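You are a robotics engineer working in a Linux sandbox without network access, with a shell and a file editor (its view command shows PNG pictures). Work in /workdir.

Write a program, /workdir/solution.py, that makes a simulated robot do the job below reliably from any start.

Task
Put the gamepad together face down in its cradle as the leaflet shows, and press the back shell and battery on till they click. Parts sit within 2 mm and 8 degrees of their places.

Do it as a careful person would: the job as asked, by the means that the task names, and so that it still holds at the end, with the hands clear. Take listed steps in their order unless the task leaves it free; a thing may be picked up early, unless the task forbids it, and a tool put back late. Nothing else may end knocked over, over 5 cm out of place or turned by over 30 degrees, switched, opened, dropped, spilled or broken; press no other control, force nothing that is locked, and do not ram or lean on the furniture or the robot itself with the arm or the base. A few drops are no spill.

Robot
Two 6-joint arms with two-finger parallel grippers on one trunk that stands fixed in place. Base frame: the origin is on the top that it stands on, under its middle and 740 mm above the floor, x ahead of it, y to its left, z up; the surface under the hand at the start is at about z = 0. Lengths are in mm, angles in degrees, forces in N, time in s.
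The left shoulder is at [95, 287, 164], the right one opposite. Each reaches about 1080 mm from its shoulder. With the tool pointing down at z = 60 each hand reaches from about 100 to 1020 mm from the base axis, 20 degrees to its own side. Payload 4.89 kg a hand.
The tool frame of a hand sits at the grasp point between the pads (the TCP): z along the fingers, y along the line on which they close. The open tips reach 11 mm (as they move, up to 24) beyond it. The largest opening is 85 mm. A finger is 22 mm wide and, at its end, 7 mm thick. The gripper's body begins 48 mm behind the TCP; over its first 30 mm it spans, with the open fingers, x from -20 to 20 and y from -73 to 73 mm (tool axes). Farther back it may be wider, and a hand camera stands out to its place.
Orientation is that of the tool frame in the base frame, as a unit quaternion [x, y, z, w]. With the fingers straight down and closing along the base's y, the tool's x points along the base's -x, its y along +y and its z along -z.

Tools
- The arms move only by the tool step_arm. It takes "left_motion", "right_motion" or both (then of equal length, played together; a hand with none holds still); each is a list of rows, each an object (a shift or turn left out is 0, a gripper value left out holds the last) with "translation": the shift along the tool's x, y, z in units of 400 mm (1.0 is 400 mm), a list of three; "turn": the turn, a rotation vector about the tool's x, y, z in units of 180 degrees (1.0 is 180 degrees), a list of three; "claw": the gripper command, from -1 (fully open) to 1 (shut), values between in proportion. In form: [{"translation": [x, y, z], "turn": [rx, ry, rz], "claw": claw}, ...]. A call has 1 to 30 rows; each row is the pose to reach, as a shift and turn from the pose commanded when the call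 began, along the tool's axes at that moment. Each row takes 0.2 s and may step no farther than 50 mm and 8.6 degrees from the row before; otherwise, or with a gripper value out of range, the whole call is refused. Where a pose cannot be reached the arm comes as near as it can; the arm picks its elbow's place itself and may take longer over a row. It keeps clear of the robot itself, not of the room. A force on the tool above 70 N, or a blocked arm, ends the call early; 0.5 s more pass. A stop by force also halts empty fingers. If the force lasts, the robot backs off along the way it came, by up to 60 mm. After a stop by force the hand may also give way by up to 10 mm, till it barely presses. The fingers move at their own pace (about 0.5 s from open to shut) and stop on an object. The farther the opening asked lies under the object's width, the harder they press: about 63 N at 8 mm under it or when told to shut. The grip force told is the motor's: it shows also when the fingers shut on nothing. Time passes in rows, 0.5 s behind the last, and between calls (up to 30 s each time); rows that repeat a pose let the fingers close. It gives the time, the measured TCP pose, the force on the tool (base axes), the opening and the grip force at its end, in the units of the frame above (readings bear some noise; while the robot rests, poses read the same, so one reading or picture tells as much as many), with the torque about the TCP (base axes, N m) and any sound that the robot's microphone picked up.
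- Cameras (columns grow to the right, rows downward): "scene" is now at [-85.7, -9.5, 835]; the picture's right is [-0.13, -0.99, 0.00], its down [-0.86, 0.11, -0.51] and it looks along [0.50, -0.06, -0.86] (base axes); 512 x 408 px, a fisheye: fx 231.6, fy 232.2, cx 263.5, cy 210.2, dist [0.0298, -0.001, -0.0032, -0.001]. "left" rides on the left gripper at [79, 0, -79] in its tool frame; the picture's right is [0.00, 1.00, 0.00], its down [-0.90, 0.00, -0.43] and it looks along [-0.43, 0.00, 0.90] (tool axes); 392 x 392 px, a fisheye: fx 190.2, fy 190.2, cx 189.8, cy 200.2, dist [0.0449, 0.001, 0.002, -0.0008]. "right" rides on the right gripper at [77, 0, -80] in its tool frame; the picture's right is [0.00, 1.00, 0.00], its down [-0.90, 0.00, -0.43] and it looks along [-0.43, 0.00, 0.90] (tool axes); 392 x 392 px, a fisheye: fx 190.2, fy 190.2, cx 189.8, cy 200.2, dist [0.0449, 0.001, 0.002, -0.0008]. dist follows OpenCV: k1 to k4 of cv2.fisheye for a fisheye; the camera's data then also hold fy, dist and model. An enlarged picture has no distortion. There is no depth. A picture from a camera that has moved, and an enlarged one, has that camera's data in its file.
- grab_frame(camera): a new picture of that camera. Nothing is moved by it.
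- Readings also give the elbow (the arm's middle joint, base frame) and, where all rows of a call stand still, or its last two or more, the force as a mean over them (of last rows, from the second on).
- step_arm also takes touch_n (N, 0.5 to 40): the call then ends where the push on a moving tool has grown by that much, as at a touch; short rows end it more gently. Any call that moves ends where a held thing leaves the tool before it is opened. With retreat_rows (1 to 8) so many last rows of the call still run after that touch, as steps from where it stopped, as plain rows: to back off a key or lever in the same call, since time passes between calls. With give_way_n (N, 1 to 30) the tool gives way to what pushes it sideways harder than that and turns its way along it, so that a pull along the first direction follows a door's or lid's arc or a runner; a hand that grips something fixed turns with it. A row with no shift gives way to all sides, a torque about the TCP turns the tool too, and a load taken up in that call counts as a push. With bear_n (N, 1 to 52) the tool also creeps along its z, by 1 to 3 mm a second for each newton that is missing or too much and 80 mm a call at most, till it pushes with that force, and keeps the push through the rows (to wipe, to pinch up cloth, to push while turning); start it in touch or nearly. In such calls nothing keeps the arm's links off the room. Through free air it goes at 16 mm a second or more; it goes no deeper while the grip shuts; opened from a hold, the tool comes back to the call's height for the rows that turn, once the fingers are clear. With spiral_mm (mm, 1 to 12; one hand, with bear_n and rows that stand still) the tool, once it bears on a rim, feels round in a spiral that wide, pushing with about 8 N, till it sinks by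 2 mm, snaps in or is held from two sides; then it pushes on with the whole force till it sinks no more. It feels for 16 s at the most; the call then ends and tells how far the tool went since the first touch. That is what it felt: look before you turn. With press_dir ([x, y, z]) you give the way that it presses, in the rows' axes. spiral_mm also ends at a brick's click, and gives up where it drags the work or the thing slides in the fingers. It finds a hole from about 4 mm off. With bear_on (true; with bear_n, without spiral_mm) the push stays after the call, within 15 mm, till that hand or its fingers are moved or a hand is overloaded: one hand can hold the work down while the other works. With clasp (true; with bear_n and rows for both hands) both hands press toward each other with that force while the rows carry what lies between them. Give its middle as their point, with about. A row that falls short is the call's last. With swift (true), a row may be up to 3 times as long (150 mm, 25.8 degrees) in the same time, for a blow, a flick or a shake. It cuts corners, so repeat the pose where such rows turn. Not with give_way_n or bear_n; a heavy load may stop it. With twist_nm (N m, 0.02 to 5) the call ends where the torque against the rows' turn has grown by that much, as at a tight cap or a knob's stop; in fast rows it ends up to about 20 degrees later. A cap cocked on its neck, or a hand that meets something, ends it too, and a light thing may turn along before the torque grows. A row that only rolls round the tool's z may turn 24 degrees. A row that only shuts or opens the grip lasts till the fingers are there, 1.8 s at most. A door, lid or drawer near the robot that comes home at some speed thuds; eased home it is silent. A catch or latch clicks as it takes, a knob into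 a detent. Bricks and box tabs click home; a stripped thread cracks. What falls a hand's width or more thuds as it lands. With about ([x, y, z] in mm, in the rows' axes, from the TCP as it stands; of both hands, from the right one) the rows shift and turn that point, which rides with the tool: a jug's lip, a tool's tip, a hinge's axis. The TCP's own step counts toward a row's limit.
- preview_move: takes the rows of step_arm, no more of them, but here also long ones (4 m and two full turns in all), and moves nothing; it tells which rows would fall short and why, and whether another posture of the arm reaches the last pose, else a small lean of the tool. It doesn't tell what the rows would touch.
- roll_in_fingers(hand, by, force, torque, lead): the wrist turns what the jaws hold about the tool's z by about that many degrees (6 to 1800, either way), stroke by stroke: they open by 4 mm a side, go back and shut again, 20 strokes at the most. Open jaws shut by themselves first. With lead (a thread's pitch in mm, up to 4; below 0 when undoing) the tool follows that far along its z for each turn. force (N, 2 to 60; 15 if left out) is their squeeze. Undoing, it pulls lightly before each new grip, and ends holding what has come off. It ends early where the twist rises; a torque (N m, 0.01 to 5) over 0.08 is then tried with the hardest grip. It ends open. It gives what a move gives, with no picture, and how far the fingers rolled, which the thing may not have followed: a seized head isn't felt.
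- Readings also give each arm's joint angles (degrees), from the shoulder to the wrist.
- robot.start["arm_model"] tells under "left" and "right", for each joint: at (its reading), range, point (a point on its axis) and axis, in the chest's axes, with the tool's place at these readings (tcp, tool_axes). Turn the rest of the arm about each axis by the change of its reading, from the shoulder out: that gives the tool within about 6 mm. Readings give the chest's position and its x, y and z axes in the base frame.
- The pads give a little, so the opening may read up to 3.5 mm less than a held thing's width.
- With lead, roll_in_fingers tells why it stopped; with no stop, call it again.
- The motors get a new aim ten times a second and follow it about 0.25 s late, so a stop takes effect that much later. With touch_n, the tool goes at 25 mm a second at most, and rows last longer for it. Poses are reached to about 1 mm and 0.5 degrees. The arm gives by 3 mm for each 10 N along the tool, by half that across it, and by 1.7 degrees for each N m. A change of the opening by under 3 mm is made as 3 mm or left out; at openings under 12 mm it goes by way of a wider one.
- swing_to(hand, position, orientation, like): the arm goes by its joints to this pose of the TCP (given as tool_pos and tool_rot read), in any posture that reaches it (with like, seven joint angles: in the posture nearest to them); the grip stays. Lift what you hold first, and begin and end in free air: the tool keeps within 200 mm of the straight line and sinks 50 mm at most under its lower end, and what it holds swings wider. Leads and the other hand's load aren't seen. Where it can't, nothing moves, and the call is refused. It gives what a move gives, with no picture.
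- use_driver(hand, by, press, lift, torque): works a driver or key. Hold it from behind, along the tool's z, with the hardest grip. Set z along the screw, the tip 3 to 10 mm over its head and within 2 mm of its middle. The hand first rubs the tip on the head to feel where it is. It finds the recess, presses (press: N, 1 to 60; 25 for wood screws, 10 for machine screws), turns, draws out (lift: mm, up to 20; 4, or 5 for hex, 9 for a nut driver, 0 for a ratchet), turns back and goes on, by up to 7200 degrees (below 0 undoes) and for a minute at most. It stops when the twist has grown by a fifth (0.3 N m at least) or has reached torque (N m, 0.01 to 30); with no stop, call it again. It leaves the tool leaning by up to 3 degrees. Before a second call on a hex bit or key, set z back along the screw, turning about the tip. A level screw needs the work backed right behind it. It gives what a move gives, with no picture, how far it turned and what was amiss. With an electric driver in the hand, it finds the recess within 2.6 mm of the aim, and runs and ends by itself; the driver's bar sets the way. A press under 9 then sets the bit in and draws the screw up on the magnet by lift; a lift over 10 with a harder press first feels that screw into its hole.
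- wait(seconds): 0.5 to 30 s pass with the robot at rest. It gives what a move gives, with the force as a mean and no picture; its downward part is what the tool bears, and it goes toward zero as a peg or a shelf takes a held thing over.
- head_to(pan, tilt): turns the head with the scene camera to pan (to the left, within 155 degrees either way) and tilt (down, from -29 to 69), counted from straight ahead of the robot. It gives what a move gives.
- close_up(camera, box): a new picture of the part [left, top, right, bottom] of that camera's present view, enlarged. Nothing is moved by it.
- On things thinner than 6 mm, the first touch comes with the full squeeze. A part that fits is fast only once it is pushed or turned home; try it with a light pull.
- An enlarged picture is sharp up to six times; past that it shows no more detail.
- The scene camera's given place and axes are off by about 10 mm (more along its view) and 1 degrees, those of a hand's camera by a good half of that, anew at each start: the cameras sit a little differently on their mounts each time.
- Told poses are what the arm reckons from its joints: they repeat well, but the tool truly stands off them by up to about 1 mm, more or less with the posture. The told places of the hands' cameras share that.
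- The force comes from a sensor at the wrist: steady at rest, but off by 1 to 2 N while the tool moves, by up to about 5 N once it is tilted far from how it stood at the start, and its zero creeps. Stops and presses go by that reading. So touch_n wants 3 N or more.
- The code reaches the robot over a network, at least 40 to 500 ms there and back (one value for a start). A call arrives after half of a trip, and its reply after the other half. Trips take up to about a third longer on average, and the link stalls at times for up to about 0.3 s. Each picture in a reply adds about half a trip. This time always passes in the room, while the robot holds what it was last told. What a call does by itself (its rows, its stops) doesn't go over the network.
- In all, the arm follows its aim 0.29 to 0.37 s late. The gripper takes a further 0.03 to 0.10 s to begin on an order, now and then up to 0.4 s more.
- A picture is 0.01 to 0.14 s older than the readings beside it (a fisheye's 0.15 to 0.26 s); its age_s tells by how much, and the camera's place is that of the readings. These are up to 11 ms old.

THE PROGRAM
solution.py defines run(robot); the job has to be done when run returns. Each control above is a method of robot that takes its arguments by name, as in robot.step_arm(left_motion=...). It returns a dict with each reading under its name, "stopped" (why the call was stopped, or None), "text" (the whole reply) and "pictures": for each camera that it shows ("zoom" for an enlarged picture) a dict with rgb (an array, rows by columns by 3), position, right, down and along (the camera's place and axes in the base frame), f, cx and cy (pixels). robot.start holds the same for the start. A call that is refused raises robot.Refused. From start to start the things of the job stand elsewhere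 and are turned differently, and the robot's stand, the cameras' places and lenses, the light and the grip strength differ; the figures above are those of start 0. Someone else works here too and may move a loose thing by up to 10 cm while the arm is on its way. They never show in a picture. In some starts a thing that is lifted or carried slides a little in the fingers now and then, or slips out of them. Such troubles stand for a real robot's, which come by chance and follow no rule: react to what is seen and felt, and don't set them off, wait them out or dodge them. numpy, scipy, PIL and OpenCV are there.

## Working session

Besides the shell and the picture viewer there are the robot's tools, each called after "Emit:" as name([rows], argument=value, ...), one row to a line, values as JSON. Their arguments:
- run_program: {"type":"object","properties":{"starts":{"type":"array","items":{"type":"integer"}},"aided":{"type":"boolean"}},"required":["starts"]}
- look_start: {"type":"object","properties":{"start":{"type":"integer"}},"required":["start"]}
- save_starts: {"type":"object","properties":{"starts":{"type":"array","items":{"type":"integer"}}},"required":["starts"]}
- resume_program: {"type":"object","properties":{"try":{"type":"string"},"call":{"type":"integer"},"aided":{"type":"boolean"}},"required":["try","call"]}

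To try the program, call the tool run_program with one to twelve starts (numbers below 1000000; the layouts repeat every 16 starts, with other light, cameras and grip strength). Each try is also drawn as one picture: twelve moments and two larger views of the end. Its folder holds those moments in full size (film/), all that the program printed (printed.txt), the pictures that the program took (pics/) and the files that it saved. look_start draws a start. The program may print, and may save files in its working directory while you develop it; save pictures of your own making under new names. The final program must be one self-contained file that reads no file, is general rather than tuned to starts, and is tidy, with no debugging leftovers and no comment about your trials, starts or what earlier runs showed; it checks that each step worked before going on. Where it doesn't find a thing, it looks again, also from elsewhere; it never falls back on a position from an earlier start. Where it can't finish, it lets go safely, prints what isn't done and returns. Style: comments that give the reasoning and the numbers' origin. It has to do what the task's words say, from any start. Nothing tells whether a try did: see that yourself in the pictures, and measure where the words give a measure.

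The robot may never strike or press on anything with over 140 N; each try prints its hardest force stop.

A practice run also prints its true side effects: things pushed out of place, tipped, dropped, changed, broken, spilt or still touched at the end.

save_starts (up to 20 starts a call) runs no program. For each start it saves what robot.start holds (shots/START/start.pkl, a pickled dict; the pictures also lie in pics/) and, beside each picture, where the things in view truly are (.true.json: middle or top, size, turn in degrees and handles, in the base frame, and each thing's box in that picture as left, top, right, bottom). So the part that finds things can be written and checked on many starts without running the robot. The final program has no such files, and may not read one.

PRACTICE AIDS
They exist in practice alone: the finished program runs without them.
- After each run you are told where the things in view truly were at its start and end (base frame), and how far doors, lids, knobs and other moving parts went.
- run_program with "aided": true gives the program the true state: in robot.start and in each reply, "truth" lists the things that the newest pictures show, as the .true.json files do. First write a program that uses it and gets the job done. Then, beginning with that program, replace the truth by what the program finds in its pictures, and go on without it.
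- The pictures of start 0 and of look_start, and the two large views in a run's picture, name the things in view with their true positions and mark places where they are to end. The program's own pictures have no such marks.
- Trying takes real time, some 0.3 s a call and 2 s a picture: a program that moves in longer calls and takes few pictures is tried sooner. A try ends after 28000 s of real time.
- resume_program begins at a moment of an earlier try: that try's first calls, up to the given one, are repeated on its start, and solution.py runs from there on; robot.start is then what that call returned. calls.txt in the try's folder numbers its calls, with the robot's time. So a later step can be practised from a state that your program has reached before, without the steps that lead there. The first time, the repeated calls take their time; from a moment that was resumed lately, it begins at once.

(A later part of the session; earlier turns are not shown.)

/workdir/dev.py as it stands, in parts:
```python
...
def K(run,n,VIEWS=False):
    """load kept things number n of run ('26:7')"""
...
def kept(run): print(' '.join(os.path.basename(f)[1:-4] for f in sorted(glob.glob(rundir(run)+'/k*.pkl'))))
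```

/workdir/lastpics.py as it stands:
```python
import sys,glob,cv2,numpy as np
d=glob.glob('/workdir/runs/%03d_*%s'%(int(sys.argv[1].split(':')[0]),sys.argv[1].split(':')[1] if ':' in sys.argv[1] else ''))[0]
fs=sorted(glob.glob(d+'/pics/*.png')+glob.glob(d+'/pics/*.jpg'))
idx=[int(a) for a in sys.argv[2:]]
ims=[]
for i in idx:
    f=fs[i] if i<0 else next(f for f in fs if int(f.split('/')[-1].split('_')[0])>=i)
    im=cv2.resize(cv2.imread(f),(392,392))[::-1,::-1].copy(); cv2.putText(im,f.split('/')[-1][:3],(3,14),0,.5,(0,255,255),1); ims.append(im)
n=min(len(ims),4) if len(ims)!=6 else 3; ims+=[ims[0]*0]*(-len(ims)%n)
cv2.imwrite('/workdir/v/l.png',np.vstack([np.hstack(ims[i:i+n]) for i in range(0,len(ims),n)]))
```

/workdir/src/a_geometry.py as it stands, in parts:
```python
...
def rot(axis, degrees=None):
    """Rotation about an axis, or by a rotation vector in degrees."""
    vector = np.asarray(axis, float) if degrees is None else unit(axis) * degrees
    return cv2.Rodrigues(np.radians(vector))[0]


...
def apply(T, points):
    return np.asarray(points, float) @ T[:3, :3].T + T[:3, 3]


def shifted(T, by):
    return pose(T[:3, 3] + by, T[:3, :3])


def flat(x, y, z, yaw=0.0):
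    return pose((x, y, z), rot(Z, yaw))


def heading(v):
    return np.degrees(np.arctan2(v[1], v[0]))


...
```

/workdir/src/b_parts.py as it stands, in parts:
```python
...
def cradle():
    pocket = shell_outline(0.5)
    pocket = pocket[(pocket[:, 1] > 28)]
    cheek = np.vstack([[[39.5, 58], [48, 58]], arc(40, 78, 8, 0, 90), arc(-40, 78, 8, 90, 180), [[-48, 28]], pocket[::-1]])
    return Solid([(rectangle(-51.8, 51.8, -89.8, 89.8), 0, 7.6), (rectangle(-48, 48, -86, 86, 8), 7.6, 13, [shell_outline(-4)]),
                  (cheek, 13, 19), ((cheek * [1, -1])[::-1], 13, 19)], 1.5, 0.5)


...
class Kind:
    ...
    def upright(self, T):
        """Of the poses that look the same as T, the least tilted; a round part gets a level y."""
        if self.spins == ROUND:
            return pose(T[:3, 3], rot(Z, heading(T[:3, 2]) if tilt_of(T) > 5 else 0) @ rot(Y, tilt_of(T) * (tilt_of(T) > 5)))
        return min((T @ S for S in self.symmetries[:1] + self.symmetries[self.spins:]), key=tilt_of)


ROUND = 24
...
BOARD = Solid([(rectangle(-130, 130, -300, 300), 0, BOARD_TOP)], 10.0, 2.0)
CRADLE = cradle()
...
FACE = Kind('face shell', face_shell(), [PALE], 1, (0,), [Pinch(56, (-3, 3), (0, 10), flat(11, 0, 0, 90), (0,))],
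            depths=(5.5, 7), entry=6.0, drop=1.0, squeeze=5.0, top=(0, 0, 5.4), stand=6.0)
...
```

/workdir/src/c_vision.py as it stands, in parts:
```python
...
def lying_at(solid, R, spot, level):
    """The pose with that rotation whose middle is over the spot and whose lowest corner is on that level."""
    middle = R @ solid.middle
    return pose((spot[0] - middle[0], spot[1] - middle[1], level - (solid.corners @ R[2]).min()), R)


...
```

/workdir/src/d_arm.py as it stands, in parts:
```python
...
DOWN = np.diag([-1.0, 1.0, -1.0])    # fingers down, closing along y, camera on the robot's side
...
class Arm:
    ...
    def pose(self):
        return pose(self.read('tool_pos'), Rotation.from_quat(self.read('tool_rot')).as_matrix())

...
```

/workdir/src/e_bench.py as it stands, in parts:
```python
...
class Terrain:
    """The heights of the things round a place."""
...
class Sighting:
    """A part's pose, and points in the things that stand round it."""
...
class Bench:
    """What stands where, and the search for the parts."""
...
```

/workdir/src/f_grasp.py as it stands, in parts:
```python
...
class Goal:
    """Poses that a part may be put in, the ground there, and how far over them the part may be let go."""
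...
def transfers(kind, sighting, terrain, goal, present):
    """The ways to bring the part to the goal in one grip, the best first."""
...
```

```bash
cd /workdir && cat src/a_geometry.py; sed -n 300,369p src/d_arm.py; sed -n 1,30p src/e_bench.py
```

```text
import copy
import functools
import itertools

import cv2
import numpy as np
from scipy.optimize import least_squares
from scipy.spatial.transform import Rotation

# ---------------------------------------------------------------------------
# Geometry. Lengths are in mm, angles in degrees, poses are 4x4 matrices.
# ---------------------------------------------------------------------------

X, Y, Z = np.eye(3)


def unit(v):
    v = np.asarray(v, float)
    return v / (np.linalg.norm(v, axis=-1, keepdims=True) + 1e-12)


def rot(axis, degrees=None):
    """Rotation about an axis, or by a rotation vector in degrees."""
    vector = np.asarray(axis, float) if degrees is None else unit(axis) * degrees
    return cv2.Rodrigues(np.radians(vector))[0]


def rotvec(R):
    return np.degrees(Rotation.from_matrix(R).as_rotvec())


def pose(p=(0, 0, 0), R=None):
    T = np.eye(4)
    T[:3, 3] = p
    if R is not None:
        T[:3, :3] = R
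    return T


def inv(T):
    return pose(-T[:3, :3].T @ T[:3, 3], T[:3, :3].T)


def apply(T, points):
    return np.asarray(points, float) @ T[:3, :3].T + T[:3, 3]


def shifted(T, by):
    return pose(T[:3, 3] + by, T[:3, :3])


def flat(x, y, z, yaw=0.0):
    return pose((x, y, z), rot(Z, yaw))


def heading(v):
    return np.degrees(np.arctan2(v[1], v[0]))


def bearing(azimuth, tilt):
    """The direction that is tilted so far from straight up, toward that azimuth."""
    return rot(Z, azimuth) @ rot(Y, tilt) @ Z


def angle_between(a, b):
    return np.degrees(np.arccos(np.clip(unit(a) @ unit(b), -1, 1)))


def distance(A, B):
    return np.linalg.norm(A[:3, 3] - B[:3, 3])


def turn_between(A, B):
    return np.linalg.norm(rotvec(A[:3, :3] @ B[:3, :3].T))


def tilt_of(T):
    return angle_between(T[:3, 2], Z)


def wrap(degrees, period=360.0):
    return (degrees + period / 2) % period - period / 2


def turn_onto(a, b):
    """The least rotation that takes direction a to direction b."""
    axis = np.cross(a, b)
    if np.linalg.norm(axis) < 1e-9:
        axis = np.cross(a, X if abs(unit(a)[0]) < 0.9 else Y)
    return rot(axis, angle_between(a, b))


def levelled(T):
    return pose(T[:3, 3], turn_onto(T[:3, 2], Z) @ T[:3, :3])


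def arc(cx, cy, r, start, end):
    a = np.radians(np.linspace(start, end, max(2, int(abs(end - start) / 10) + 1)))
    return np.stack([cx + r * np.cos(a), cy + r * np.sin(a)], 1)


def circle(cx, cy, r):
    return arc(cx, cy, r, 0, 360)[:-1]


def rectangle(x0, x1, y0, y1, r=0.0):
    if not r:
        return np.array([[x1, y1], [x0, y1], [x0, y0], [x1, y0]], float)
    return np.vstack([arc(x1 - r, y1 - r, r, 0, 90), arc(x0 + r, y1 - r, r, 90, 180),
                      arc(x0 + r, y0 + r, r, 180, 270), arc(x1 - r, y0 + r, r, 270, 360)])


def cross(cx, cy, length, width):
    a, b = length / 2, width / 2
    arm = np.array([[a, -b], [a, b], [b, b]])
    return np.vstack([arm @ rot(Z, 90 * k)[:2, :2].T for k in range(4)]) + [cx, cy]


def mirrored(half):
    """The whole outline from its half at y > 0, both running counter-clockwise."""
    return np.vstack([half, half[::-1] * [1, -1]])


class Solid:
    """A part's shape as a stack of prisms (outline, z0, z1, holes), with points along its edges.

    Each edge point has a tangent and the normals of the two faces that meet there. From these
    and a voxel copy of the shape follows which of the points a camera sees.
    """

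    def __init__(self, prisms, spacing=1.0, voxel=0.25, fillet=0.0):
        self.prisms = [(np.asarray(p[0], float), p[1], p[2], p[3] if len(p) > 3 else []) for p in prisms]
        self.corners = np.vstack([np.c_[outline, np.full(len(outline), z)]
                                  for outline, z0, z1, _ in self.prisms for z in (z0, z1)])
        self.low, self.high = self.corners.min(0), self.corners.max(0)
        self.middle = (self.low + self.high) / 2
        self.radius = np.linalg.norm(self.corners - self.middle, axis=1).max()
        self.voxel, self.fillet = voxel, fillet
        self._fill_voxels()
        edges = []
        for outline, z0, z1, holes in self.prisms:
            for contour in [outline] + [np.asarray(h, float)[::-1] for h in holes]:
                edges += self._edges_of(contour, z0, z1, spacing)
        self.group = np.concatenate([np.full(len(e[0]), k) for k, e in enumerate(edges)])
        self.points, self.tangents, self.face_a, self.face_b, self.smooth = map(np.concatenate, zip(*edges))
        self.outside = self.points + 1.6 * voxel * unit(self.face_a + self.face_b)
        # Where two prisms meet flush or in a hollow corner, there is no edge to be seen.
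        aside = 1.3 * voxel * (self.face_a - self.face_b) * ~self.smooth[:, None]
        exposed = ~(self.contains(self.outside) | self.contains(self.points + aside)
                    & aside.any(1) | self.contains(self.points - aside) & aside.any(1))
        for name in ('group', 'points', 'tangents', 'face_a', 'face_b', 'smooth', 'outside'):
            setattr(self, name, getattr(self, name)[exposed])

    def _fill_voxels(self):
        self.origin = self.low - 2 * self.voxel
        size = np.ceil((self.high - self.origin) / self.voxel).astype(int) + 3
        self.filled = np.zeros(size, bool)
        heights = self.origin[2] + self.voxel * np.arange(size[2])
        for outline, z0, z1, holes in self.prisms:
            layer = np.zeros(size[:2], np.uint8)
            for value, contour in [(1, outline)] + [(0, h) for h in holes]:
                cells = (np.asarray(contour) - self.origin[:2]) / self.voxel
                cv2.fillPoly(layer, [np.round(cells[:, ::-1] * 16).astype(np.int32)], value, shift=4)
            self.filled[:, :, (heights >= z0) & (heights <= z1)] |= layer[:, :, None] > 0

    @staticmethod
    def _edges_of(contour, z0, z1, spacing):
        sides = np.roll(contour, -1, 0) - contour
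        lengths = np.linalg.norm(sides, axis=1)
        contour, sides, lengths = (a[lengths > 1e-6] for a in (contour, sides, lengths))
        tangents = np.c_[unit(sides), np.zeros(len(sides))]
        normals = np.cross(tangents, Z)
        ends = np.cumsum(lengths)
        count = max(8, int(ends[-1] / spacing))
        along = (np.arange(count) + 0.5) * ends[-1] / count
        k = np.searchsorted(ends, along)
        xy = contour[k] + sides[k] * (1 - (ends[k] - along) / lengths[k])[:, None]
        edges = [(np.c_[xy, np.full(count, z)], tangents[k], normals[k], np.tile(up * Z, (count, 1)),
                  np.zeros(count, bool)) for z, up in ((z1, 1), (z0, -1))]
        # Upright edges: corners, and on round walls the lines that can become the outline.
        rungs = max(1, int((z1 - z0) / spacing))
        heights = z0 + (np.arange(rungs) + 0.5) * (z1 - z0) / rungs
        before = np.roll(normals, 1, 0)
        k = np.repeat(np.arange(len(contour)), rungs)
        smooth = (normals * before).sum(1) > np.cos(np.radians(35))
        edges.append((np.c_[contour[k], np.tile(heights, len(contour))], np.tile(Z, (len(k), 1)),
                      normals[k], before[k], smooth[k]))
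        return edges

    def contains(self, points):
        cells = np.round((points - self.origin) / self.voxel).astype(np.int32)
        np.clip(cells, 0, np.array(self.filled.shape) - 1, out=cells)
        return self.filled[cells[..., 0], cells[..., 1], cells[..., 2]]

    def hides(self, points, eye):
        """Whether this solid lies between each point and the eye (both in its own frame)."""
        rays = unit(eye - points)
        with np.errstate(divide='ignore', invalid='ignore'):
            a, b = (self.low - points) / rays, (self.high - points) / rays
        near = np.maximum(np.nanmax(np.minimum(a, b), axis=1), 0)
        far = np.nanmin(np.maximum(a, b), axis=1)
        through = np.nonzero(far > near)[0]
        hidden = np.zeros(len(points), bool)
        if len(through):
            steps = near[through, None] + np.linspace(0, 1, 32) * (far - near)[through, None]
            hidden[through] = self.contains(points[through, None] + steps[..., None] * rays[through, None]).any(1)
        return hidden

    def seen_from(self, eye):
        """Indices of the edge points seen from the eye, and which of them lie on an outline."""
        rays = eye - self.points
        front_a, front_b = (rays * self.face_a).sum(1) > 0, (rays * self.face_b).sum(1) > 0
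        outline = front_a != front_b
        k = np.nonzero(outline | (front_a & ~self.smooth))[0]
        k = k[~self.hides(self.outside[k], eye)]
        return k, outline[k]

    def rounded(self, k, outline, eye):
        """Where these edge points appear from the eye, given that the edges are rounded."""
        if not self.fillet:
            return self.points[k]
        corner = self.face_a[k] + self.face_b[k]
        grazed = unit(np.cross(self.tangents[k], eye - self.points[k]))
        grazed *= np.sign((grazed * corner).sum(1, keepdims=True))
        shift = np.where(outline[:, None], grazed, unit(corner)) - corner
        return self.points[k] + self.fillet * shift * ~self.smooth[k, None]
    # The hand's camera

    def told_camera(self, data):
        axes = Rotation.from_matrix(np.stack([data['right'], data['down'], data['along']], 1)).as_matrix()
        return pose(data['position'], axes)

    def picture(self, data):
        """The picture with its camera's true pose.

        The told camera pose is finer than the told tool pose, but stands off it by a fixed shift.
        """
        told = self.told_camera(data)
        self.told_offsets.append(told[:3, 3] - apply(self.pose, CAMERA_AT))
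        told = shifted(told, -np.mean(self.told_offsets, 0))
        picture = Picture(data, told @ self.correction)
        picture.told, picture.white = told, self.white
        picture.tool, picture.opening = told @ inv(self.mount), self.opening
        return picture

    def grab(self):
        return self.picture(self.rig.call('grab_frame', camera=self.side)['pictures'][self.side])

    def zoom(self, points, margin=5.0):
        """An enlarged picture that holds these points, with a margin (mm) round them."""
        wide = Picture(self.lens, self.pose @ self.mount @ self.correction)
        points = np.atleast_2d(points)
        pixels = wide.project(points)
        size = np.array(wide.rgb.shape[1::-1])
        # Past six times an enlarged picture shows no more detail.
        half = np.ptp(pixels, axis=0).max() / 2 + margin * wide.f[0] / np.linalg.norm(points.mean(0) - wide.eye)
        half = np.clip(half, size.min() / 12, size.min() / 2 - 1)
        centre = np.clip((pixels.min(0) + pixels.max(0)) / 2, half, size - half)
        box = [int(round(v)) for v in (*(centre - half), *(centre + half))]
        return self.picture(self.rig.call('close_up', camera=self.side, box=box)['pictures']['zoom'])

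    def viewpoints(self, target, eye, yaws=None):
        """Tool poses with the camera at eye and the target well in view, those with the least turning first."""
        present = yaw_and_lean(self.pose[:3, :3])[0]
        found = []
        for yaw in (present + np.arange(-150, 181, 30) if yaws is None else yaws):
            for pitch in (0, 15, -15, 30, 45):
                R = tool_rotation(yaw, pitch)
                view = Picture(self.lens, pose(eye - R @ CAMERA_AT, R) @ self.mount)
                view.tool, view.opening = view.camera @ inv(self.mount), self.opening
                off_axis = angle_between(target - eye, view.camera[:3, 2])
                ring = target + np.c_[circle(0, 0, 22)[::4], np.zeros(9)]
                roomy = view.tool[2, 3] > HOVER_Z and np.linalg.norm((view.tool[:3, 3] - self.chain.base)[:2]) > FOOT_ROOM
                if off_axis < 38 and roomy and not view.behind_hand(ring).any():
                    found.append((abs(wrap(yaw - present)) + abs(pitch) + off_axis ** 2 / 30, view.tool))
        return [T for _, T in sorted(found, key=lambda pair: pair[0])]

    def look_from(self, target, eye, yaws=None):
        """Takes the camera to eye, facing the target. Tells whether the arm could get there."""
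        tried = 0
        for T in self.viewpoints(target, eye, yaws):
            if self.can_stand(T):
                route = self.plan(T, height=HOVER_Z)
                if route:
                    self.go(route)
                    return True
                tried += 1
                if tried == 4:
                    break
        return False

    def park(self):
        """Swings the arm round its foot to behind the robot, where its elbow and shoulder are out of the way."""
        outward = 1 if self.side == 'left' else -1
        place = self.chain.base + rot(Z, 140 * outward) @ [400, 0, 400]
        self.travel(pose(place, tool_rotation(140 * outward)), height=400)


# ---------------------------------------------------------------------------
# The bench: the cradle, the cameras' true places, and where the parts lie
# ---------------------------------------------------------------------------

def spot_cradle(picture):
    """A rough pose of the cradle: the blue frame of its size that the picture shows in front of the leaflet."""
    low, cell = np.array([100.0, -450.0]), 2.0
    image, shown = from_above(picture, low, (480, 450), BOARD_TOP + 15, cell)
    r, g, b = np.moveaxis(image.astype(float) + 10, -1, 0)
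    blue = cv2.morphologyEx((shown & (b > 1.3 * r) & (b > 1.1 * g)).astype(np.uint8), cv2.MORPH_CLOSE, np.ones((3, 3)))
    for contour in cv2.findContours(blue, cv2.RETR_EXTERNAL, cv2.CHAIN_APPROX_NONE)[0]:
        corners = cv2.boxPoints(cv2.minAreaRect(contour))[:, ::-1] * cell + low
        short, long = sorted([corners[1] - corners[0], corners[2] - corners[1]], key=np.linalg.norm)
        if 80 < np.linalg.norm(short) < 125 and 150 < np.linalg.norm(long) < 205:
            return flat(*corners.mean(0), BOARD_TOP, wrap(heading(long) + 90, 180))
    return None


def find_cradle(rig):
    arm = rig.right
    for y in (0, -130, 130):
        arm.travel(pose((380, y, 260), tool_rotation(0, 10)), 85, height=260)
        T = spot_cradle(arm.grab())
        if T is not None:
            picture = arm.zoom(apply(T, CRADLE.corners), 30)
            guesses = [T @ flat(0, 0, 0, turn + side) for turn in (-6, -3, 0, 3, 6) for side in (0, 180)]
            return search_pose([picture], CRADLE, guesses, grid_of(20, 2, (-16, -8, 0, 8, 16)), 3.0)[0].T
    raise Failed('the cradle is not to be seen')
```

```bash
cd /workdir && python -c "
from dev import *
kept('27:0')" | tr ' ' '\n' | tail -28 | tr '\n' ' '; ls runs/027_start0/pics | grep png | tail -32 | tr '\n' ' '
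```

```text
100_choose 101_examine 102_choose 103_choose 104_choose 105_choose 106_choose 107_choose 108_choose 109_choose 110_examine 111_choose 112_choose 113_choose 114_choose 115_choose 116_choose 117_choose 118_choose 119_examine 120_choose 121_choose 122_choose 123_choose 124_choose 125_choose 126_choose 127_choose 556_zoom.png 570_zoom.png 573_zoom.png 576_zoom.png 581_zoom.png 588_zoom.png 589_zoom.png 594_zoom.png 595_zoom.png 598_zoom.png 601_zoom.png 604_zoom.png 608_zoom.png 616_zoom.png 617_zoom.png 622_zoom.png 623_zoom.png 630_zoom.png 633_zoom.png 636_zoom.png 644_zoom.png 647_zoom.png 650_zoom.png 659_zoom.png 662_zoom.png 665_zoom.png 673_zoom.png 676_zoom.png 679_zoom.png 687_zoom.png 690_zoom.png 693_zoom.png 
```

```bash
cd /workdir && python lastpics.py 27:start0 608 616 617 622 623 630 633 636; sed -n '/^ *61[5-9]\|^ *62[0-3]/p' runs/027_start0/calls.txt | cut -c1-260
```

```text
615 893.6 s step_arm
616 893.7 s preview_move
617 894.0 s preview_move
618 894.3 s preview_move
619 894.4 s preview_move
620 894.5 s preview_move
621 896.5 s step_arm
622 896.6 s close_up
623 896.8 s preview_move
```

View /workdir/v/l.png

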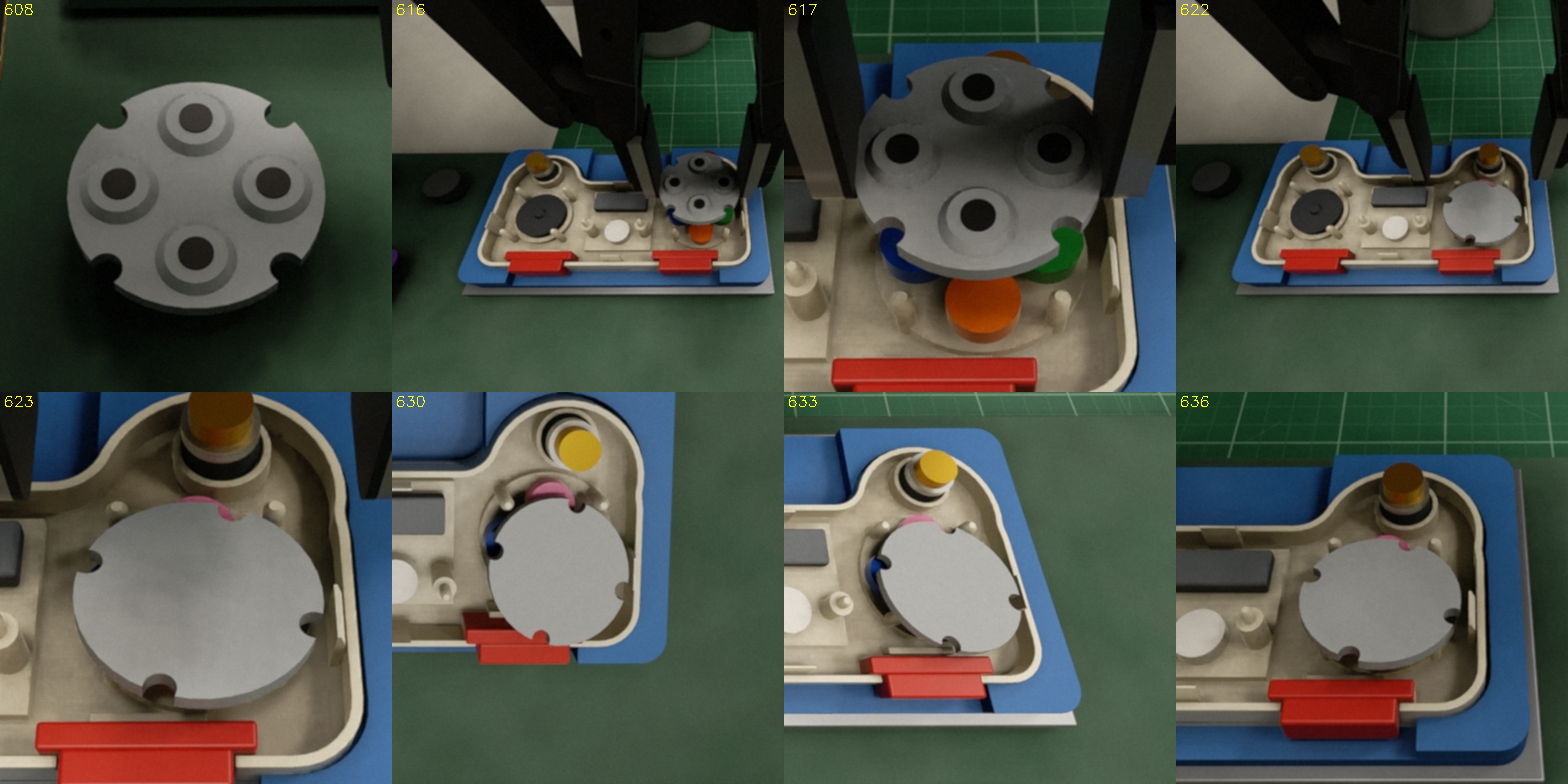

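```bash
cd /workdir && awk '$2>825 && $2<850' runs/027_start0/calls.txt | tr '\n' ';'; cat runs/027_start0/pics/617_zoom.json | head -c 600; cat src/aa_debug.py; cat build.sh; cat ed.py
```

```text
558 825.6 s swing_to;559 825.6 s close_up;560 829.7 s step_arm;561 831.0 s step_arm;562 833.0 s step_arm;563 833.1 s preview_move;564 837.0 s step_arm;565 837.9 s swing_to;566 838.0 s close_up;567 838.1 s close_up;568 840.3 s step_arm;569 842.2 s step_arm;570 843.5 s step_arm;571 845.5 s step_arm;572 845.6 s close_up;573 845.7 s close_up;574 846.3 s preview_move;575 846.5 s preview_move;576 846.7 s preview_move;577 846.8 s preview_move;578 846.9 s preview_move;579 848.8 s step_arm;580 848.9 s close_up;581 849.1 s preview_move;{"position": [336.7, 38.9, 158.6], "right": [-0.001, -1.0, 0.0031], "down": [-0.904, 0.0021, 0.4275], "along": [-0.4275, -0.0024, -0.904], "f": 769.7, "cx": 197.1, "cy": 68.0, "age_s": 0.234}

import time as _time, pickle as _pickle, hashlib as _hashlib
_T0 = _time.time()
def note(*a):
    with open('log.txt', 'a') as f: print('[%4d]' % (_time.time() - _T0), *a, file=f)
def shown(T): return '%s y%.1f t%.1f' % (np.round(T[:3, 3], 2).tolist(), heading(T[:3, 0]), tilt_of(T))
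def _names():
    g = globals()
    names = {id(v): k for k, v in g.items() if isinstance(v, (type, Solid, Kind)) and getattr(v, '__module__', None) == Solid.__module__}
    names.update({id(v.solid): k + '.solid' for k, v in g.items() if isinstance(v, Kind)})
    names.update({id(v): 'BUTTONS[%r]' % k for k, v in BUTTONS.items()})
    names.update({id(v): 'Bench.' + k for k, v in vars(Bench).items() if isinstance(v, Solid)})
    return names
class _Keeper(_pickle.Pickler):
    def persistent_id(self, o):
        if id(o) in self.names: return ('name', self.names[id(o)])
        if isinstance(o, Rig): return ('name', 'None')
        if isinstance(o, Overhead): return ('over', o.source, o.low, len(o.rgb))
        if isinstance(o, Picture): return ('pic', _hashlib.md5(o.rgb.tobytes()).hexdigest(), o.camera, o.f, o.centre, o.dist, o.tool, o.opening, o.white)
        if isinstance(o, dict) and 'rgb' in o: return ('name', 'None')
_KEPT = [0]
def keep(tag, *things):
    _KEPT[0] += 1
    with open('k%03d_%s.pkl' % (_KEPT[0], tag), 'wb') as f:
        k = _Keeper(f); k.names = _names(); k.dump(things)
    print('       kept', _KEPT[0], tag) if False else None
#!/bin/bash
# build.sh [test file]: src parts + test run() -> solution.py ; without argument uses src/z_run.py
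cd /workdir; export LC_ALL=C
if [ -n "$1" ]; then cat src/[a-y]*_*.py "$@" > solution.py; else cat src/[a-z]*_*.py > solution.py; fi
python3 -m py_compile solution.py
def sub(f,a,b,n=1):
    f='/workdir/src/'+f+'.py'; s=open(f).read(); assert s.count(a)>=1,(f,a); open(f,'w').write(s.replace(a,b) if n==0 else s.replace(a,b,n))
```

```bash
cd /workdir && cp solution.py /tmp/sol027.py && cat > solution.py <<'EOF'
def run(robot):
    def snap(tag, r):
        print(tag, r['right_tool_pos'], r['right_grip_width'], r['right_grip_force'], r['right_force'], [l for l in r['text'].splitlines() if 'heard' in l])
        robot.close_up(camera='right', box=[130, 110, 250, 230])
    snap('start', robot.start)
    claw = 1 - 45.5 / 42.5
    snap('open', robot.step_arm(right_motion=[{'claw': claw}] * 2))
    snap('wait', robot.wait(seconds=1))
    for k in range(4):
        snap('up', robot.step_arm(right_motion=[{'translation': [0, 0, -4 / 400]}] * 3))
EOF
```

```text
(no output)
```

Emit:
resume_program(try="027_start0", call=569)

```text
start 0: the program ran to its end; ended at 851 s after 13 calls; force stops 0; side effects: none; picture: runs/028_start0/film.png
truly, at the start (base frame, mm): gamepad face shell middle [390.0, 195.0, 26.0], turned -90.0 degrees; cross key middle [113.0, -76.0, 6.0], turned -121.0 degrees; orange gamepad button middle [143.0, 59.0, 6.0], turned -53.0 degrees; blue gamepad button middle [137.0, 135.0, 6.0], turned 45.0 degrees; menu key strip middle [275.0, 256.0, 16.0], turned 61.0 degrees; shoulder key middle [216.0, 168.0, 15.0], turned 82.0 degrees; shoulder key middle [350.0, 310.0, 6.0], turned -176.0 degrees; small vibration motor middle [258.0, 160.0, 19.0], turned 19.0 degrees; small vibration motor middle [159.0, 98.0, 9.0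], turned -62.0 degrees; rubber contact pad middle [228.0, -145.0, 21.0], turned -90.0 degrees; rubber contact pad middle [228.0, -210.0, 21.0], turned -90.0 degrees; gamepad circuit board middle [300.0, -210.0, 23.0], turned -90.0 degrees; gamepad back shell middle [395.0, -210.0, 19.0], turned -90.0 degrees; clip-on battery middle [431.0, -19.0, 17.0], turned -115.0 degrees; gamepad leaflet middle [587.0, -78.0, 133.0], turned -89.0 degrees; fuses case middle [667.0, 342.0, 32.0], turned -92.0 degrees
truly, at the end (base frame, mm): gamepad face shell middle [256.0, -10.0, 33.0], turned -90.0 degrees; cross key middle [261.0, -58.0, 26.0], turned 179.0 degrees; orange gamepad button middle [274.0, 38.0, 26.0], turned 83.0 degrees; white gamepad button middle [274.0, -10.0, 26.0], turned -124.0 degrees; menu key strip middle [253.0, -11.0, 27.0], turned -90.0 degrees; shoulder key middle [292.0, 29.0, 30.0], turned -90.0 degrees; shoulder key middle [293.0, -50.0, 30.0], turned 90.0 degrees; small vibration motor middle [229.0, -63.0, 34.0], turned -70.0 degrees; small vibration motor middle [229.0, 42.0, 34.0], turned 148.0 degrees; rubber contact pad middle [262.0, 38.0, 35.0], turned 0.0 degrees; rubber contact pad middle [228.0, -210.0, 21.0], turned -90.0 degrees; gamepad circuit board middle [300.0, -210.0, 23.0], turned -90.0 degrees; gamepad back shell middle [395.0, -210.0, 19.0], turned -90.0 degrees; clip-on battery middle [431.0, -19.0, 17.0], turned -115.0 degrees; gamepad cradle middle [255.0, -10.0, 20.0], turned -90.0 degrees; gamepad kit board middle [320.0, -10.0, 10.0], turned -90.0 degrees
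start [258.4, 39.0, 60.2] 39.2 4.3 [0.0, 1.3, 1.8] []
open [258.2, 37.7, 60.2] 46.0 0.0 [0.1, 0.4, -0.1] []
wait [258.2, 37.7, 60.2] 46.0 0.0 [-0.2, 0.4, 0.1] []
up [258.1, 37.7, 63.8] 46.0 0.1 [-0.2, 0.1, -0.3] []
up [258.4, 38.7, 67.8] 46.0 0.1 [-0.2, 0.3, -0.5] []
up [258.3, 38.6, 72.0] 46.0 0.1 [-0.5, 0.6, -0.5] []
up [258.3, 38.6, 75.9] 46.0 0.1 [0.3, 0.5, -0.9] []
```

```bash
cd /workdir && ls runs/028_start0/pics | tr '\n' ' '; python lastpics.py 28:start0 -7 -6 -5 -4 -3 -1; cp /tmp/sol027.py solution.py
```

```text
621_zoom.json 621_zoom.png 623_zoom.json 623_zoom.png 625_zoom.json 625_zoom.png 627_zoom.json 627_zoom.png 629_zoom.json 629_zoom.png 631_zoom.json 631_zoom.png 633_zoom.json 633_zoom.png 
```

View /workdir/v/l.png

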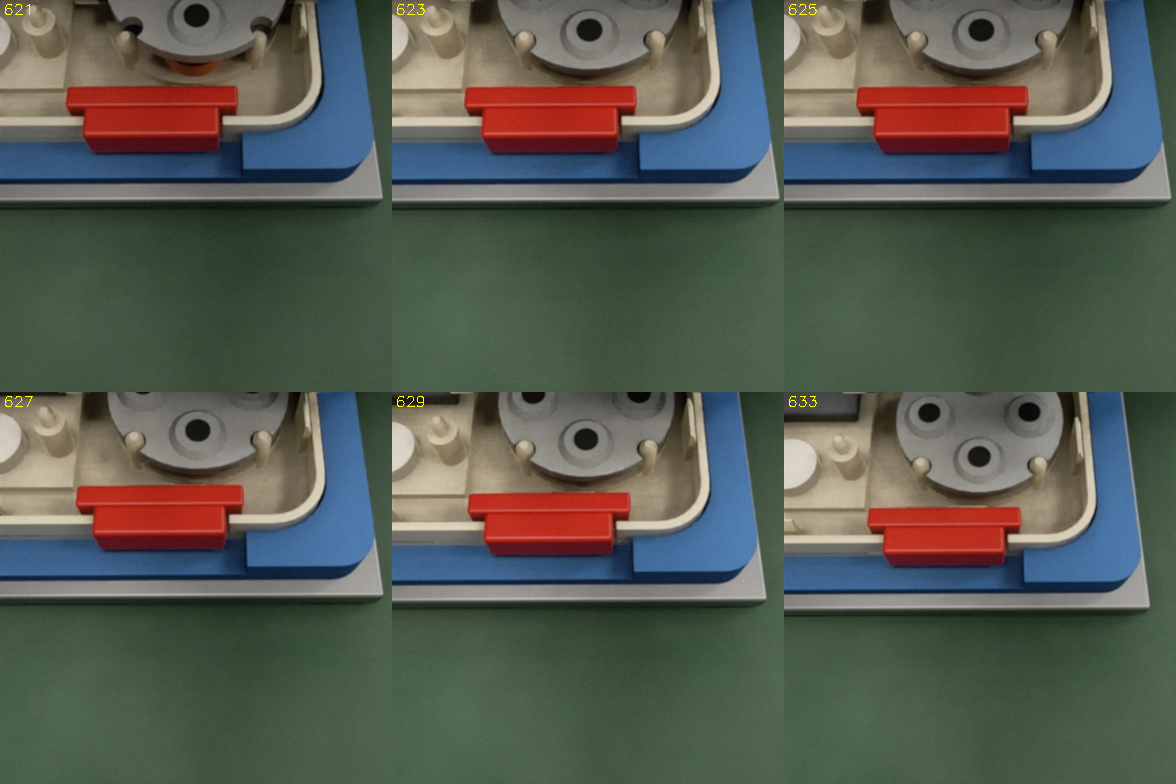

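```bash
cd /workdir
cat > t24.py <<'EOF'
# Monte Carlo of grip coverage near the board's edges
import sys
from dev import *
fit, kind0, sight0, poses, present, joints = K('27:8', int(sys.argv[1]) if False else 0) if False else (None,)*6
board=flat(320,0,0); cradle=flat(255,0,10); shell=cradle@flat(0,0,13)
things=[(BOARD,board),(CRADLE,cradle),(Bench.TUB,board),(FACE.solid,shell)]
present=pose((300,0,150),DOWN)
rng=np.random.default_rng(1)
def ground(kind,rolls,spot=np.array([350.,180,10])):
    poses=[lying_at(kind.solid, rot(Z, yaw) @ rot(Y, roll), spot, spot[2]) @ S for roll,yaw,S in itertools.product(rolls, range(0, 360, 30), kind.symmetries[:1] + kind.symmetries[kind.spins:])]
    return Goal(poses,Terrain(spot,things),3.5)
def sample_pose(kind,roll,edge):
    T=lying_at(kind.solid,rot(Z,rng.uniform(0,360))@rot(Y,roll),np.zeros(3),0)
    c=apply(T,kind.solid.corners); gap=rng.uniform(0.3,12)
    if edge=='near': return shifted(T,[190-gap-c[:,0].max(),150,0]),gap
    return shifted(T,[300,300+gap-c[:,1].min(),0]),gap
if __name__=='__main__':
  N=int(sys.argv[1]); names=sys.argv[2].split(',')
  for name in names:
    kind=eval(name)
    for roll in kind.rolls:
        G=[ground(kind,(0,10,-10)), ground(kind,(80,-80,90,-90,70,-70,100,-100,110,-110)), ground(kind,(roll,))]
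        for edge in ('near','end'):
            res=[];t=time.time();bad=[]
            for n in range(N):
                T,gap=sample_pose(kind,roll,edge); T=kind.upright(T) if kind.spins!=ROUND else T
                s=Sighting(T,np.zeros((0,3))); terr=Terrain(T[:3,3],things); r='-'
                for k,g in enumerate(G):
                    if k==1 and roll<105: continue
                    if transfers(kind,s,terr,g,present): r=str(k); break
                res.append(r)
                if r=='-': bad.append('%d@%.0f'%(heading(T[:3,1]),gap))
            print(kind.name,roll,edge,''.join(sorted(res)),'%.1fs'%((time.time()-t)/N),' '.join(bad),flush=True)
EOF
(python t24.py 14 KEY,STRIP > o1.txt &  python t24.py 10 "BUTTONS['green'],CROSS,MOTOR" > o2.txt; wait); cat o1.txt o2.txt
```

```text
shoulder key 0 near 00000000000000 2.4s 
shoulder key 0 end --------000000 0.8s 147@12 -45@9 -49@11 -39@10 -56@3 32@6 143@10 158@1
shoulder key 90 near 00000000222222 1.0s 
shoulder key 90 end --------022222 0.9s 29@1 27@2 -134@4 -21@2 -127@0 -34@5 42@8 21@4
shoulder key 270 near 00000000000111 1.2s 
shoulder key 270 end 00011111111111 1.7s 
menu strip 0 near 00000000000000 2.0s 
menu strip 0 end ---00000000002 0.6s -136@6 135@3 -53@4
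menu strip 62 near --------000022 0.6s -170@2 159@7 67@1 132@5 -176@3 -166@1 -3@8 -51@1
menu strip 62 end -----------022 0.5s -115@8 146@5 97@1 -103@11 -156@1 27@1 123@12 137@5 -119@1 63@8 132@2
menu strip 180 near -1111111111112 0.7s 148@1
menu strip 180 end --------111222 0.7s 31@1 -131@7 -46@3 -126@11 113@1 -138@1 -39@1 114@1
green button 0 near 0000000000 4.1s 
green button 0 end 0000000000 3.4s 
green button 80 near -------000 0.6s 32@6 143@10 -24@10 158@10 158@1 37@10 45@6
green button 80 end ----000222 0.6s -37@9 30@4 52@5 -57@1
green button 180 near 1111111111 1.7s 
green button 180 end 1111111111 1.5s 
cross key 0 near 0000000000 7.6s 
cross key 0 end 0000000000 4.3s 
cross key 70 near 0000000000 2.4s 
cross key 70 end ------0000 1.1s 96@4 89@3 -139@9 99@6 -136@6 135@3
cross key 174 near 1111111111 2.1s 
cross key 174 end 1111111111 1.7s 
motor 0 near 0000000000 3.6s 
motor 0 end 0000000000 2.8s 
motor 90 near ---0000002 0.4s 13@11 -28@8 148@1
motor 90 end --------02 0.5s -69@6 -117@7 77@6 31@1 -131@7 -46@3 -126@11 113@1
motor 180 near 1111111111 2.3s 
motor 180 end 1111111111 1.6s 
```

```bash
cd /workdir && cat > solution.py <<'EOF'
import time
def run(robot):
    def snap(tag, r):
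        print(tag, r['t'], r['right_tool_pos'], r['right_grip_width'], r['right_grip_force'], r['right_force'], [l for l in r['text'].splitlines() if 'heard' in l])
    claw = 1 - 45.5 / 42.5
    snap('open', robot.step_arm(right_motion=[{'claw': claw}] * 2))
    snap('up', robot.step_arm(right_motion=[{'translation': [0, 0, -z / 400]} for z in (4, 8, 12, 21, 30, 30, 30)]))
    robot.close_up(camera='right', box=[130, 130, 250, 250])
EOF
```

```text
(no output)
```

Emit:
resume_program(try="027_start0", call=569)

```text
start 0: the program ran to its end; ended at 846 s after 3 calls; force stops 0; side effects: none; picture: runs/029_start0/film.png
truly, at the start (base frame, mm): gamepad face shell middle [390.0, 195.0, 26.0], turned -90.0 degrees; cross key middle [113.0, -76.0, 6.0], turned -121.0 degrees; orange gamepad button middle [143.0, 59.0, 6.0], turned -53.0 degrees; blue gamepad button middle [137.0, 135.0, 6.0], turned 45.0 degrees; menu key strip middle [275.0, 256.0, 16.0], turned 61.0 degrees; shoulder key middle [216.0, 168.0, 15.0], turned 82.0 degrees; shoulder key middle [350.0, 310.0, 6.0], turned -176.0 degrees; small vibration motor middle [258.0, 160.0, 19.0], turned 19.0 degrees; small vibration motor middle [159.0, 98.0, 9.0], turned -62.0 degrees; rubber contact pad middle [228.0, -145.0, 21.0], turned -90.0 degrees; rubber contact pad middle [228.0, -210.0, 21.0], turned -90.0 degrees; gamepad circuit board middle [300.0, -210.0, 23.0], turned -90.0 degrees; gamepad back shell middle [395.0, -210.0, 19.0], turned -90.0 degrees; clip-on battery middle [431.0, -19.0, 17.0], turned -115.0 degrees; gamepad leaflet middle [587.0, -78.0, 133.0], turned -89.0 degrees; fuses case middle [667.0, 342.0, 32.0], turned -92.0 degrees
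truly, at the end (base frame, mm): gamepad face shell middle [256.0, -11.0, 33.0], turned -90.0 degrees; cross key middle [261.0, -58.0, 26.0], turned 179.0 degrees; orange gamepad button middle [274.0, 37.0, 26.0], turned 85.0 degrees; pink gamepad button middle [249.0, 38.0, 26.0], turned -130.0 degrees; blue gamepad button middle [262.0, 24.0, 26.0], turned 179.0 degrees; white gamepad button middle [273.0, -10.0, 26.0], turned -124.0 degrees; menu key strip middle [253.0, -11.0, 27.0], turned -90.0 degrees; shoulder key middle [293.0, 29.0, 30.0], turned -90.0 degrees; shoulder key middle [292.0, -50.0, 30.0], turned 90.0 degrees; small vibration motor middle [229.0, -64.0, 34.0], turned -70.0 degrees; small vibration motor middle [229.0, 42.0, 34.0], turned 149.0 degrees; rubber contact pad middle [267.0, 38.0, 38.0], turned -152.0 degrees; rubber contact pad middle [228.0, -210.0, 21.0], turned -90.0 degrees; gamepad circuit board middle [300.0, -210.0, 23.0], turned -90.0 degrees; gamepad back shell middle [395.0, -210.0, 19.0], turned -90.0 degrees; clip-on battery middle [431.0, -19.0, 17.0], turned -115.0 degrees
open 843.4 [258.2, 37.6, 60.3] 46.0 0.1 [-0.1, 0.5, 0.2] []
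up 845.5 [258.2, 38.5, 90.1] 46.0 0.1 [-0.1, 0.6, -0.7] []
```

Emit:
resume_program(try="027_start0", call=570)

```text
start 0: the program ran to its end; ended at 847 s after 3 calls; force stops 0; side effects: none; picture: runs/030_start0/film.png
truly, at the start (base frame, mm): gamepad face shell middle [390.0, 195.0, 26.0], turned -90.0 degrees; cross key middle [113.0, -76.0, 6.0], turned -121.0 degrees; orange gamepad button middle [143.0, 59.0, 6.0], turned -53.0 degrees; blue gamepad button middle [137.0, 135.0, 6.0], turned 45.0 degrees; menu key strip middle [275.0, 256.0, 16.0], turned 61.0 degrees; shoulder key middle [216.0, 168.0, 15.0], turned 82.0 degrees; shoulder key middle [350.0, 310.0, 6.0], turned -176.0 degrees; small vibration motor middle [258.0, 160.0, 19.0], turned 19.0 degrees; small vibration motor middle [159.0, 98.0, 9.0], turned -62.0 degrees; rubber contact pad middle [228.0, -145.0, 21.0], turned -90.0 degrees; rubber contact pad middle [228.0, -210.0, 21.0], turned -90.0 degrees; gamepad circuit board middle [300.0, -210.0, 23.0], turned -90.0 degrees; gamepad back shell middle [395.0, -210.0, 19.0], turned -90.0 degrees; clip-on battery middle [431.0, -19.0, 17.0], turned -115.0 degrees; gamepad leaflet middle [587.0, -78.0, 133.0], turned -89.0 degrees; fuses case middle [667.0, 342.0, 32.0], turned -92.0 degrees
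truly, at the end (base frame, mm): gamepad face shell middle [256.0, -11.0, 33.0], turned -90.0 degrees; cross key middle [261.0, -58.0, 26.0], turned 179.0 degrees; orange gamepad button middle [274.0, 37.0, 26.0], turned 85.0 degrees; pink gamepad button middle [249.0, 38.0, 26.0], turned -130.0 degrees; blue gamepad button middle [262.0, 24.0, 26.0], turned 179.0 degrees; white gamepad button middle [273.0, -10.0, 26.0], turned -124.0 degrees; menu key strip middle [253.0, -11.0, 27.0], turned -90.0 degrees; shoulder key middle [293.0, 29.0, 30.0], turned -90.0 degrees; shoulder key middle [292.0, -50.0, 30.0], turned 90.0 degrees; small vibration motor middle [229.0, -64.0, 34.0], turned -70.0 degrees; small vibration motor middle [229.0, 42.0, 34.0], turned 149.0 degrees; rubber contact pad middle [267.0, 38.0, 38.0], turned -152.0 degrees; rubber contact pad middle [228.0, -210.0, 21.0], turned -90.0 degrees; gamepad circuit board middle [300.0, -210.0, 23.0], turned -90.0 degrees; gamepad back shell middle [395.0, -210.0, 19.0], turned -90.0 degrees; clip-on battery middle [431.0, -19.0, 17.0], turned -115.0 degrees
open 844.5 [258.3, 38.1, 60.2] 46.0 0.0 [-0.5, 0.5, 0.1] []
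up 846.6 [258.3, 38.4, 90.0] 46.0 0.0 [-0.5, 0.3, -0.9] []
```

```bash
cd /workdir && cp /tmp/sol027.py solution.py; ls v | tr '\n' ' ' | head -c 1500; echo; ls runs/027_start10/pics | grep png | tail -32 | tr '\n' ' '; ls runs/009_*/ | head -20
```

```text
a.png all.png b.png l.png l9.png s0.png s12.png s6.png 
605_zoom.png 608_zoom.png 611_zoom.png 614_zoom.png 618_zoom.png 626_zoom.png 627_zoom.png 632_zoom.png 633_zoom.png 636_zoom.png 639_zoom.png 642_zoom.png 646_zoom.png 654_zoom.png 655_zoom.png 660_zoom.png 661_zoom.png 673_zoom.png 676_zoom.png 679_zoom.png 692_zoom.png 695_zoom.png 698_zoom.png 710_zoom.png 713_zoom.png 717_zoom.png 729_zoom.png 732_zoom.png 735_zoom.png 748_zoom.png 751_zoom.png 754_zoom.png runs/009_start0/:
calls.txt
film
film.png
pics
printed.txt
solution.py
z.pkl

runs/009_start1/:
calls.txt
film
film.png
pics
printed.txt
solution.py
z.pkl

runs/009_start11/:
calls.txt
```

```bash
cd /workdir && python lastpics.py 27:start10 639 654 655 660 661 673 676 679
```

```text
(no output)
```

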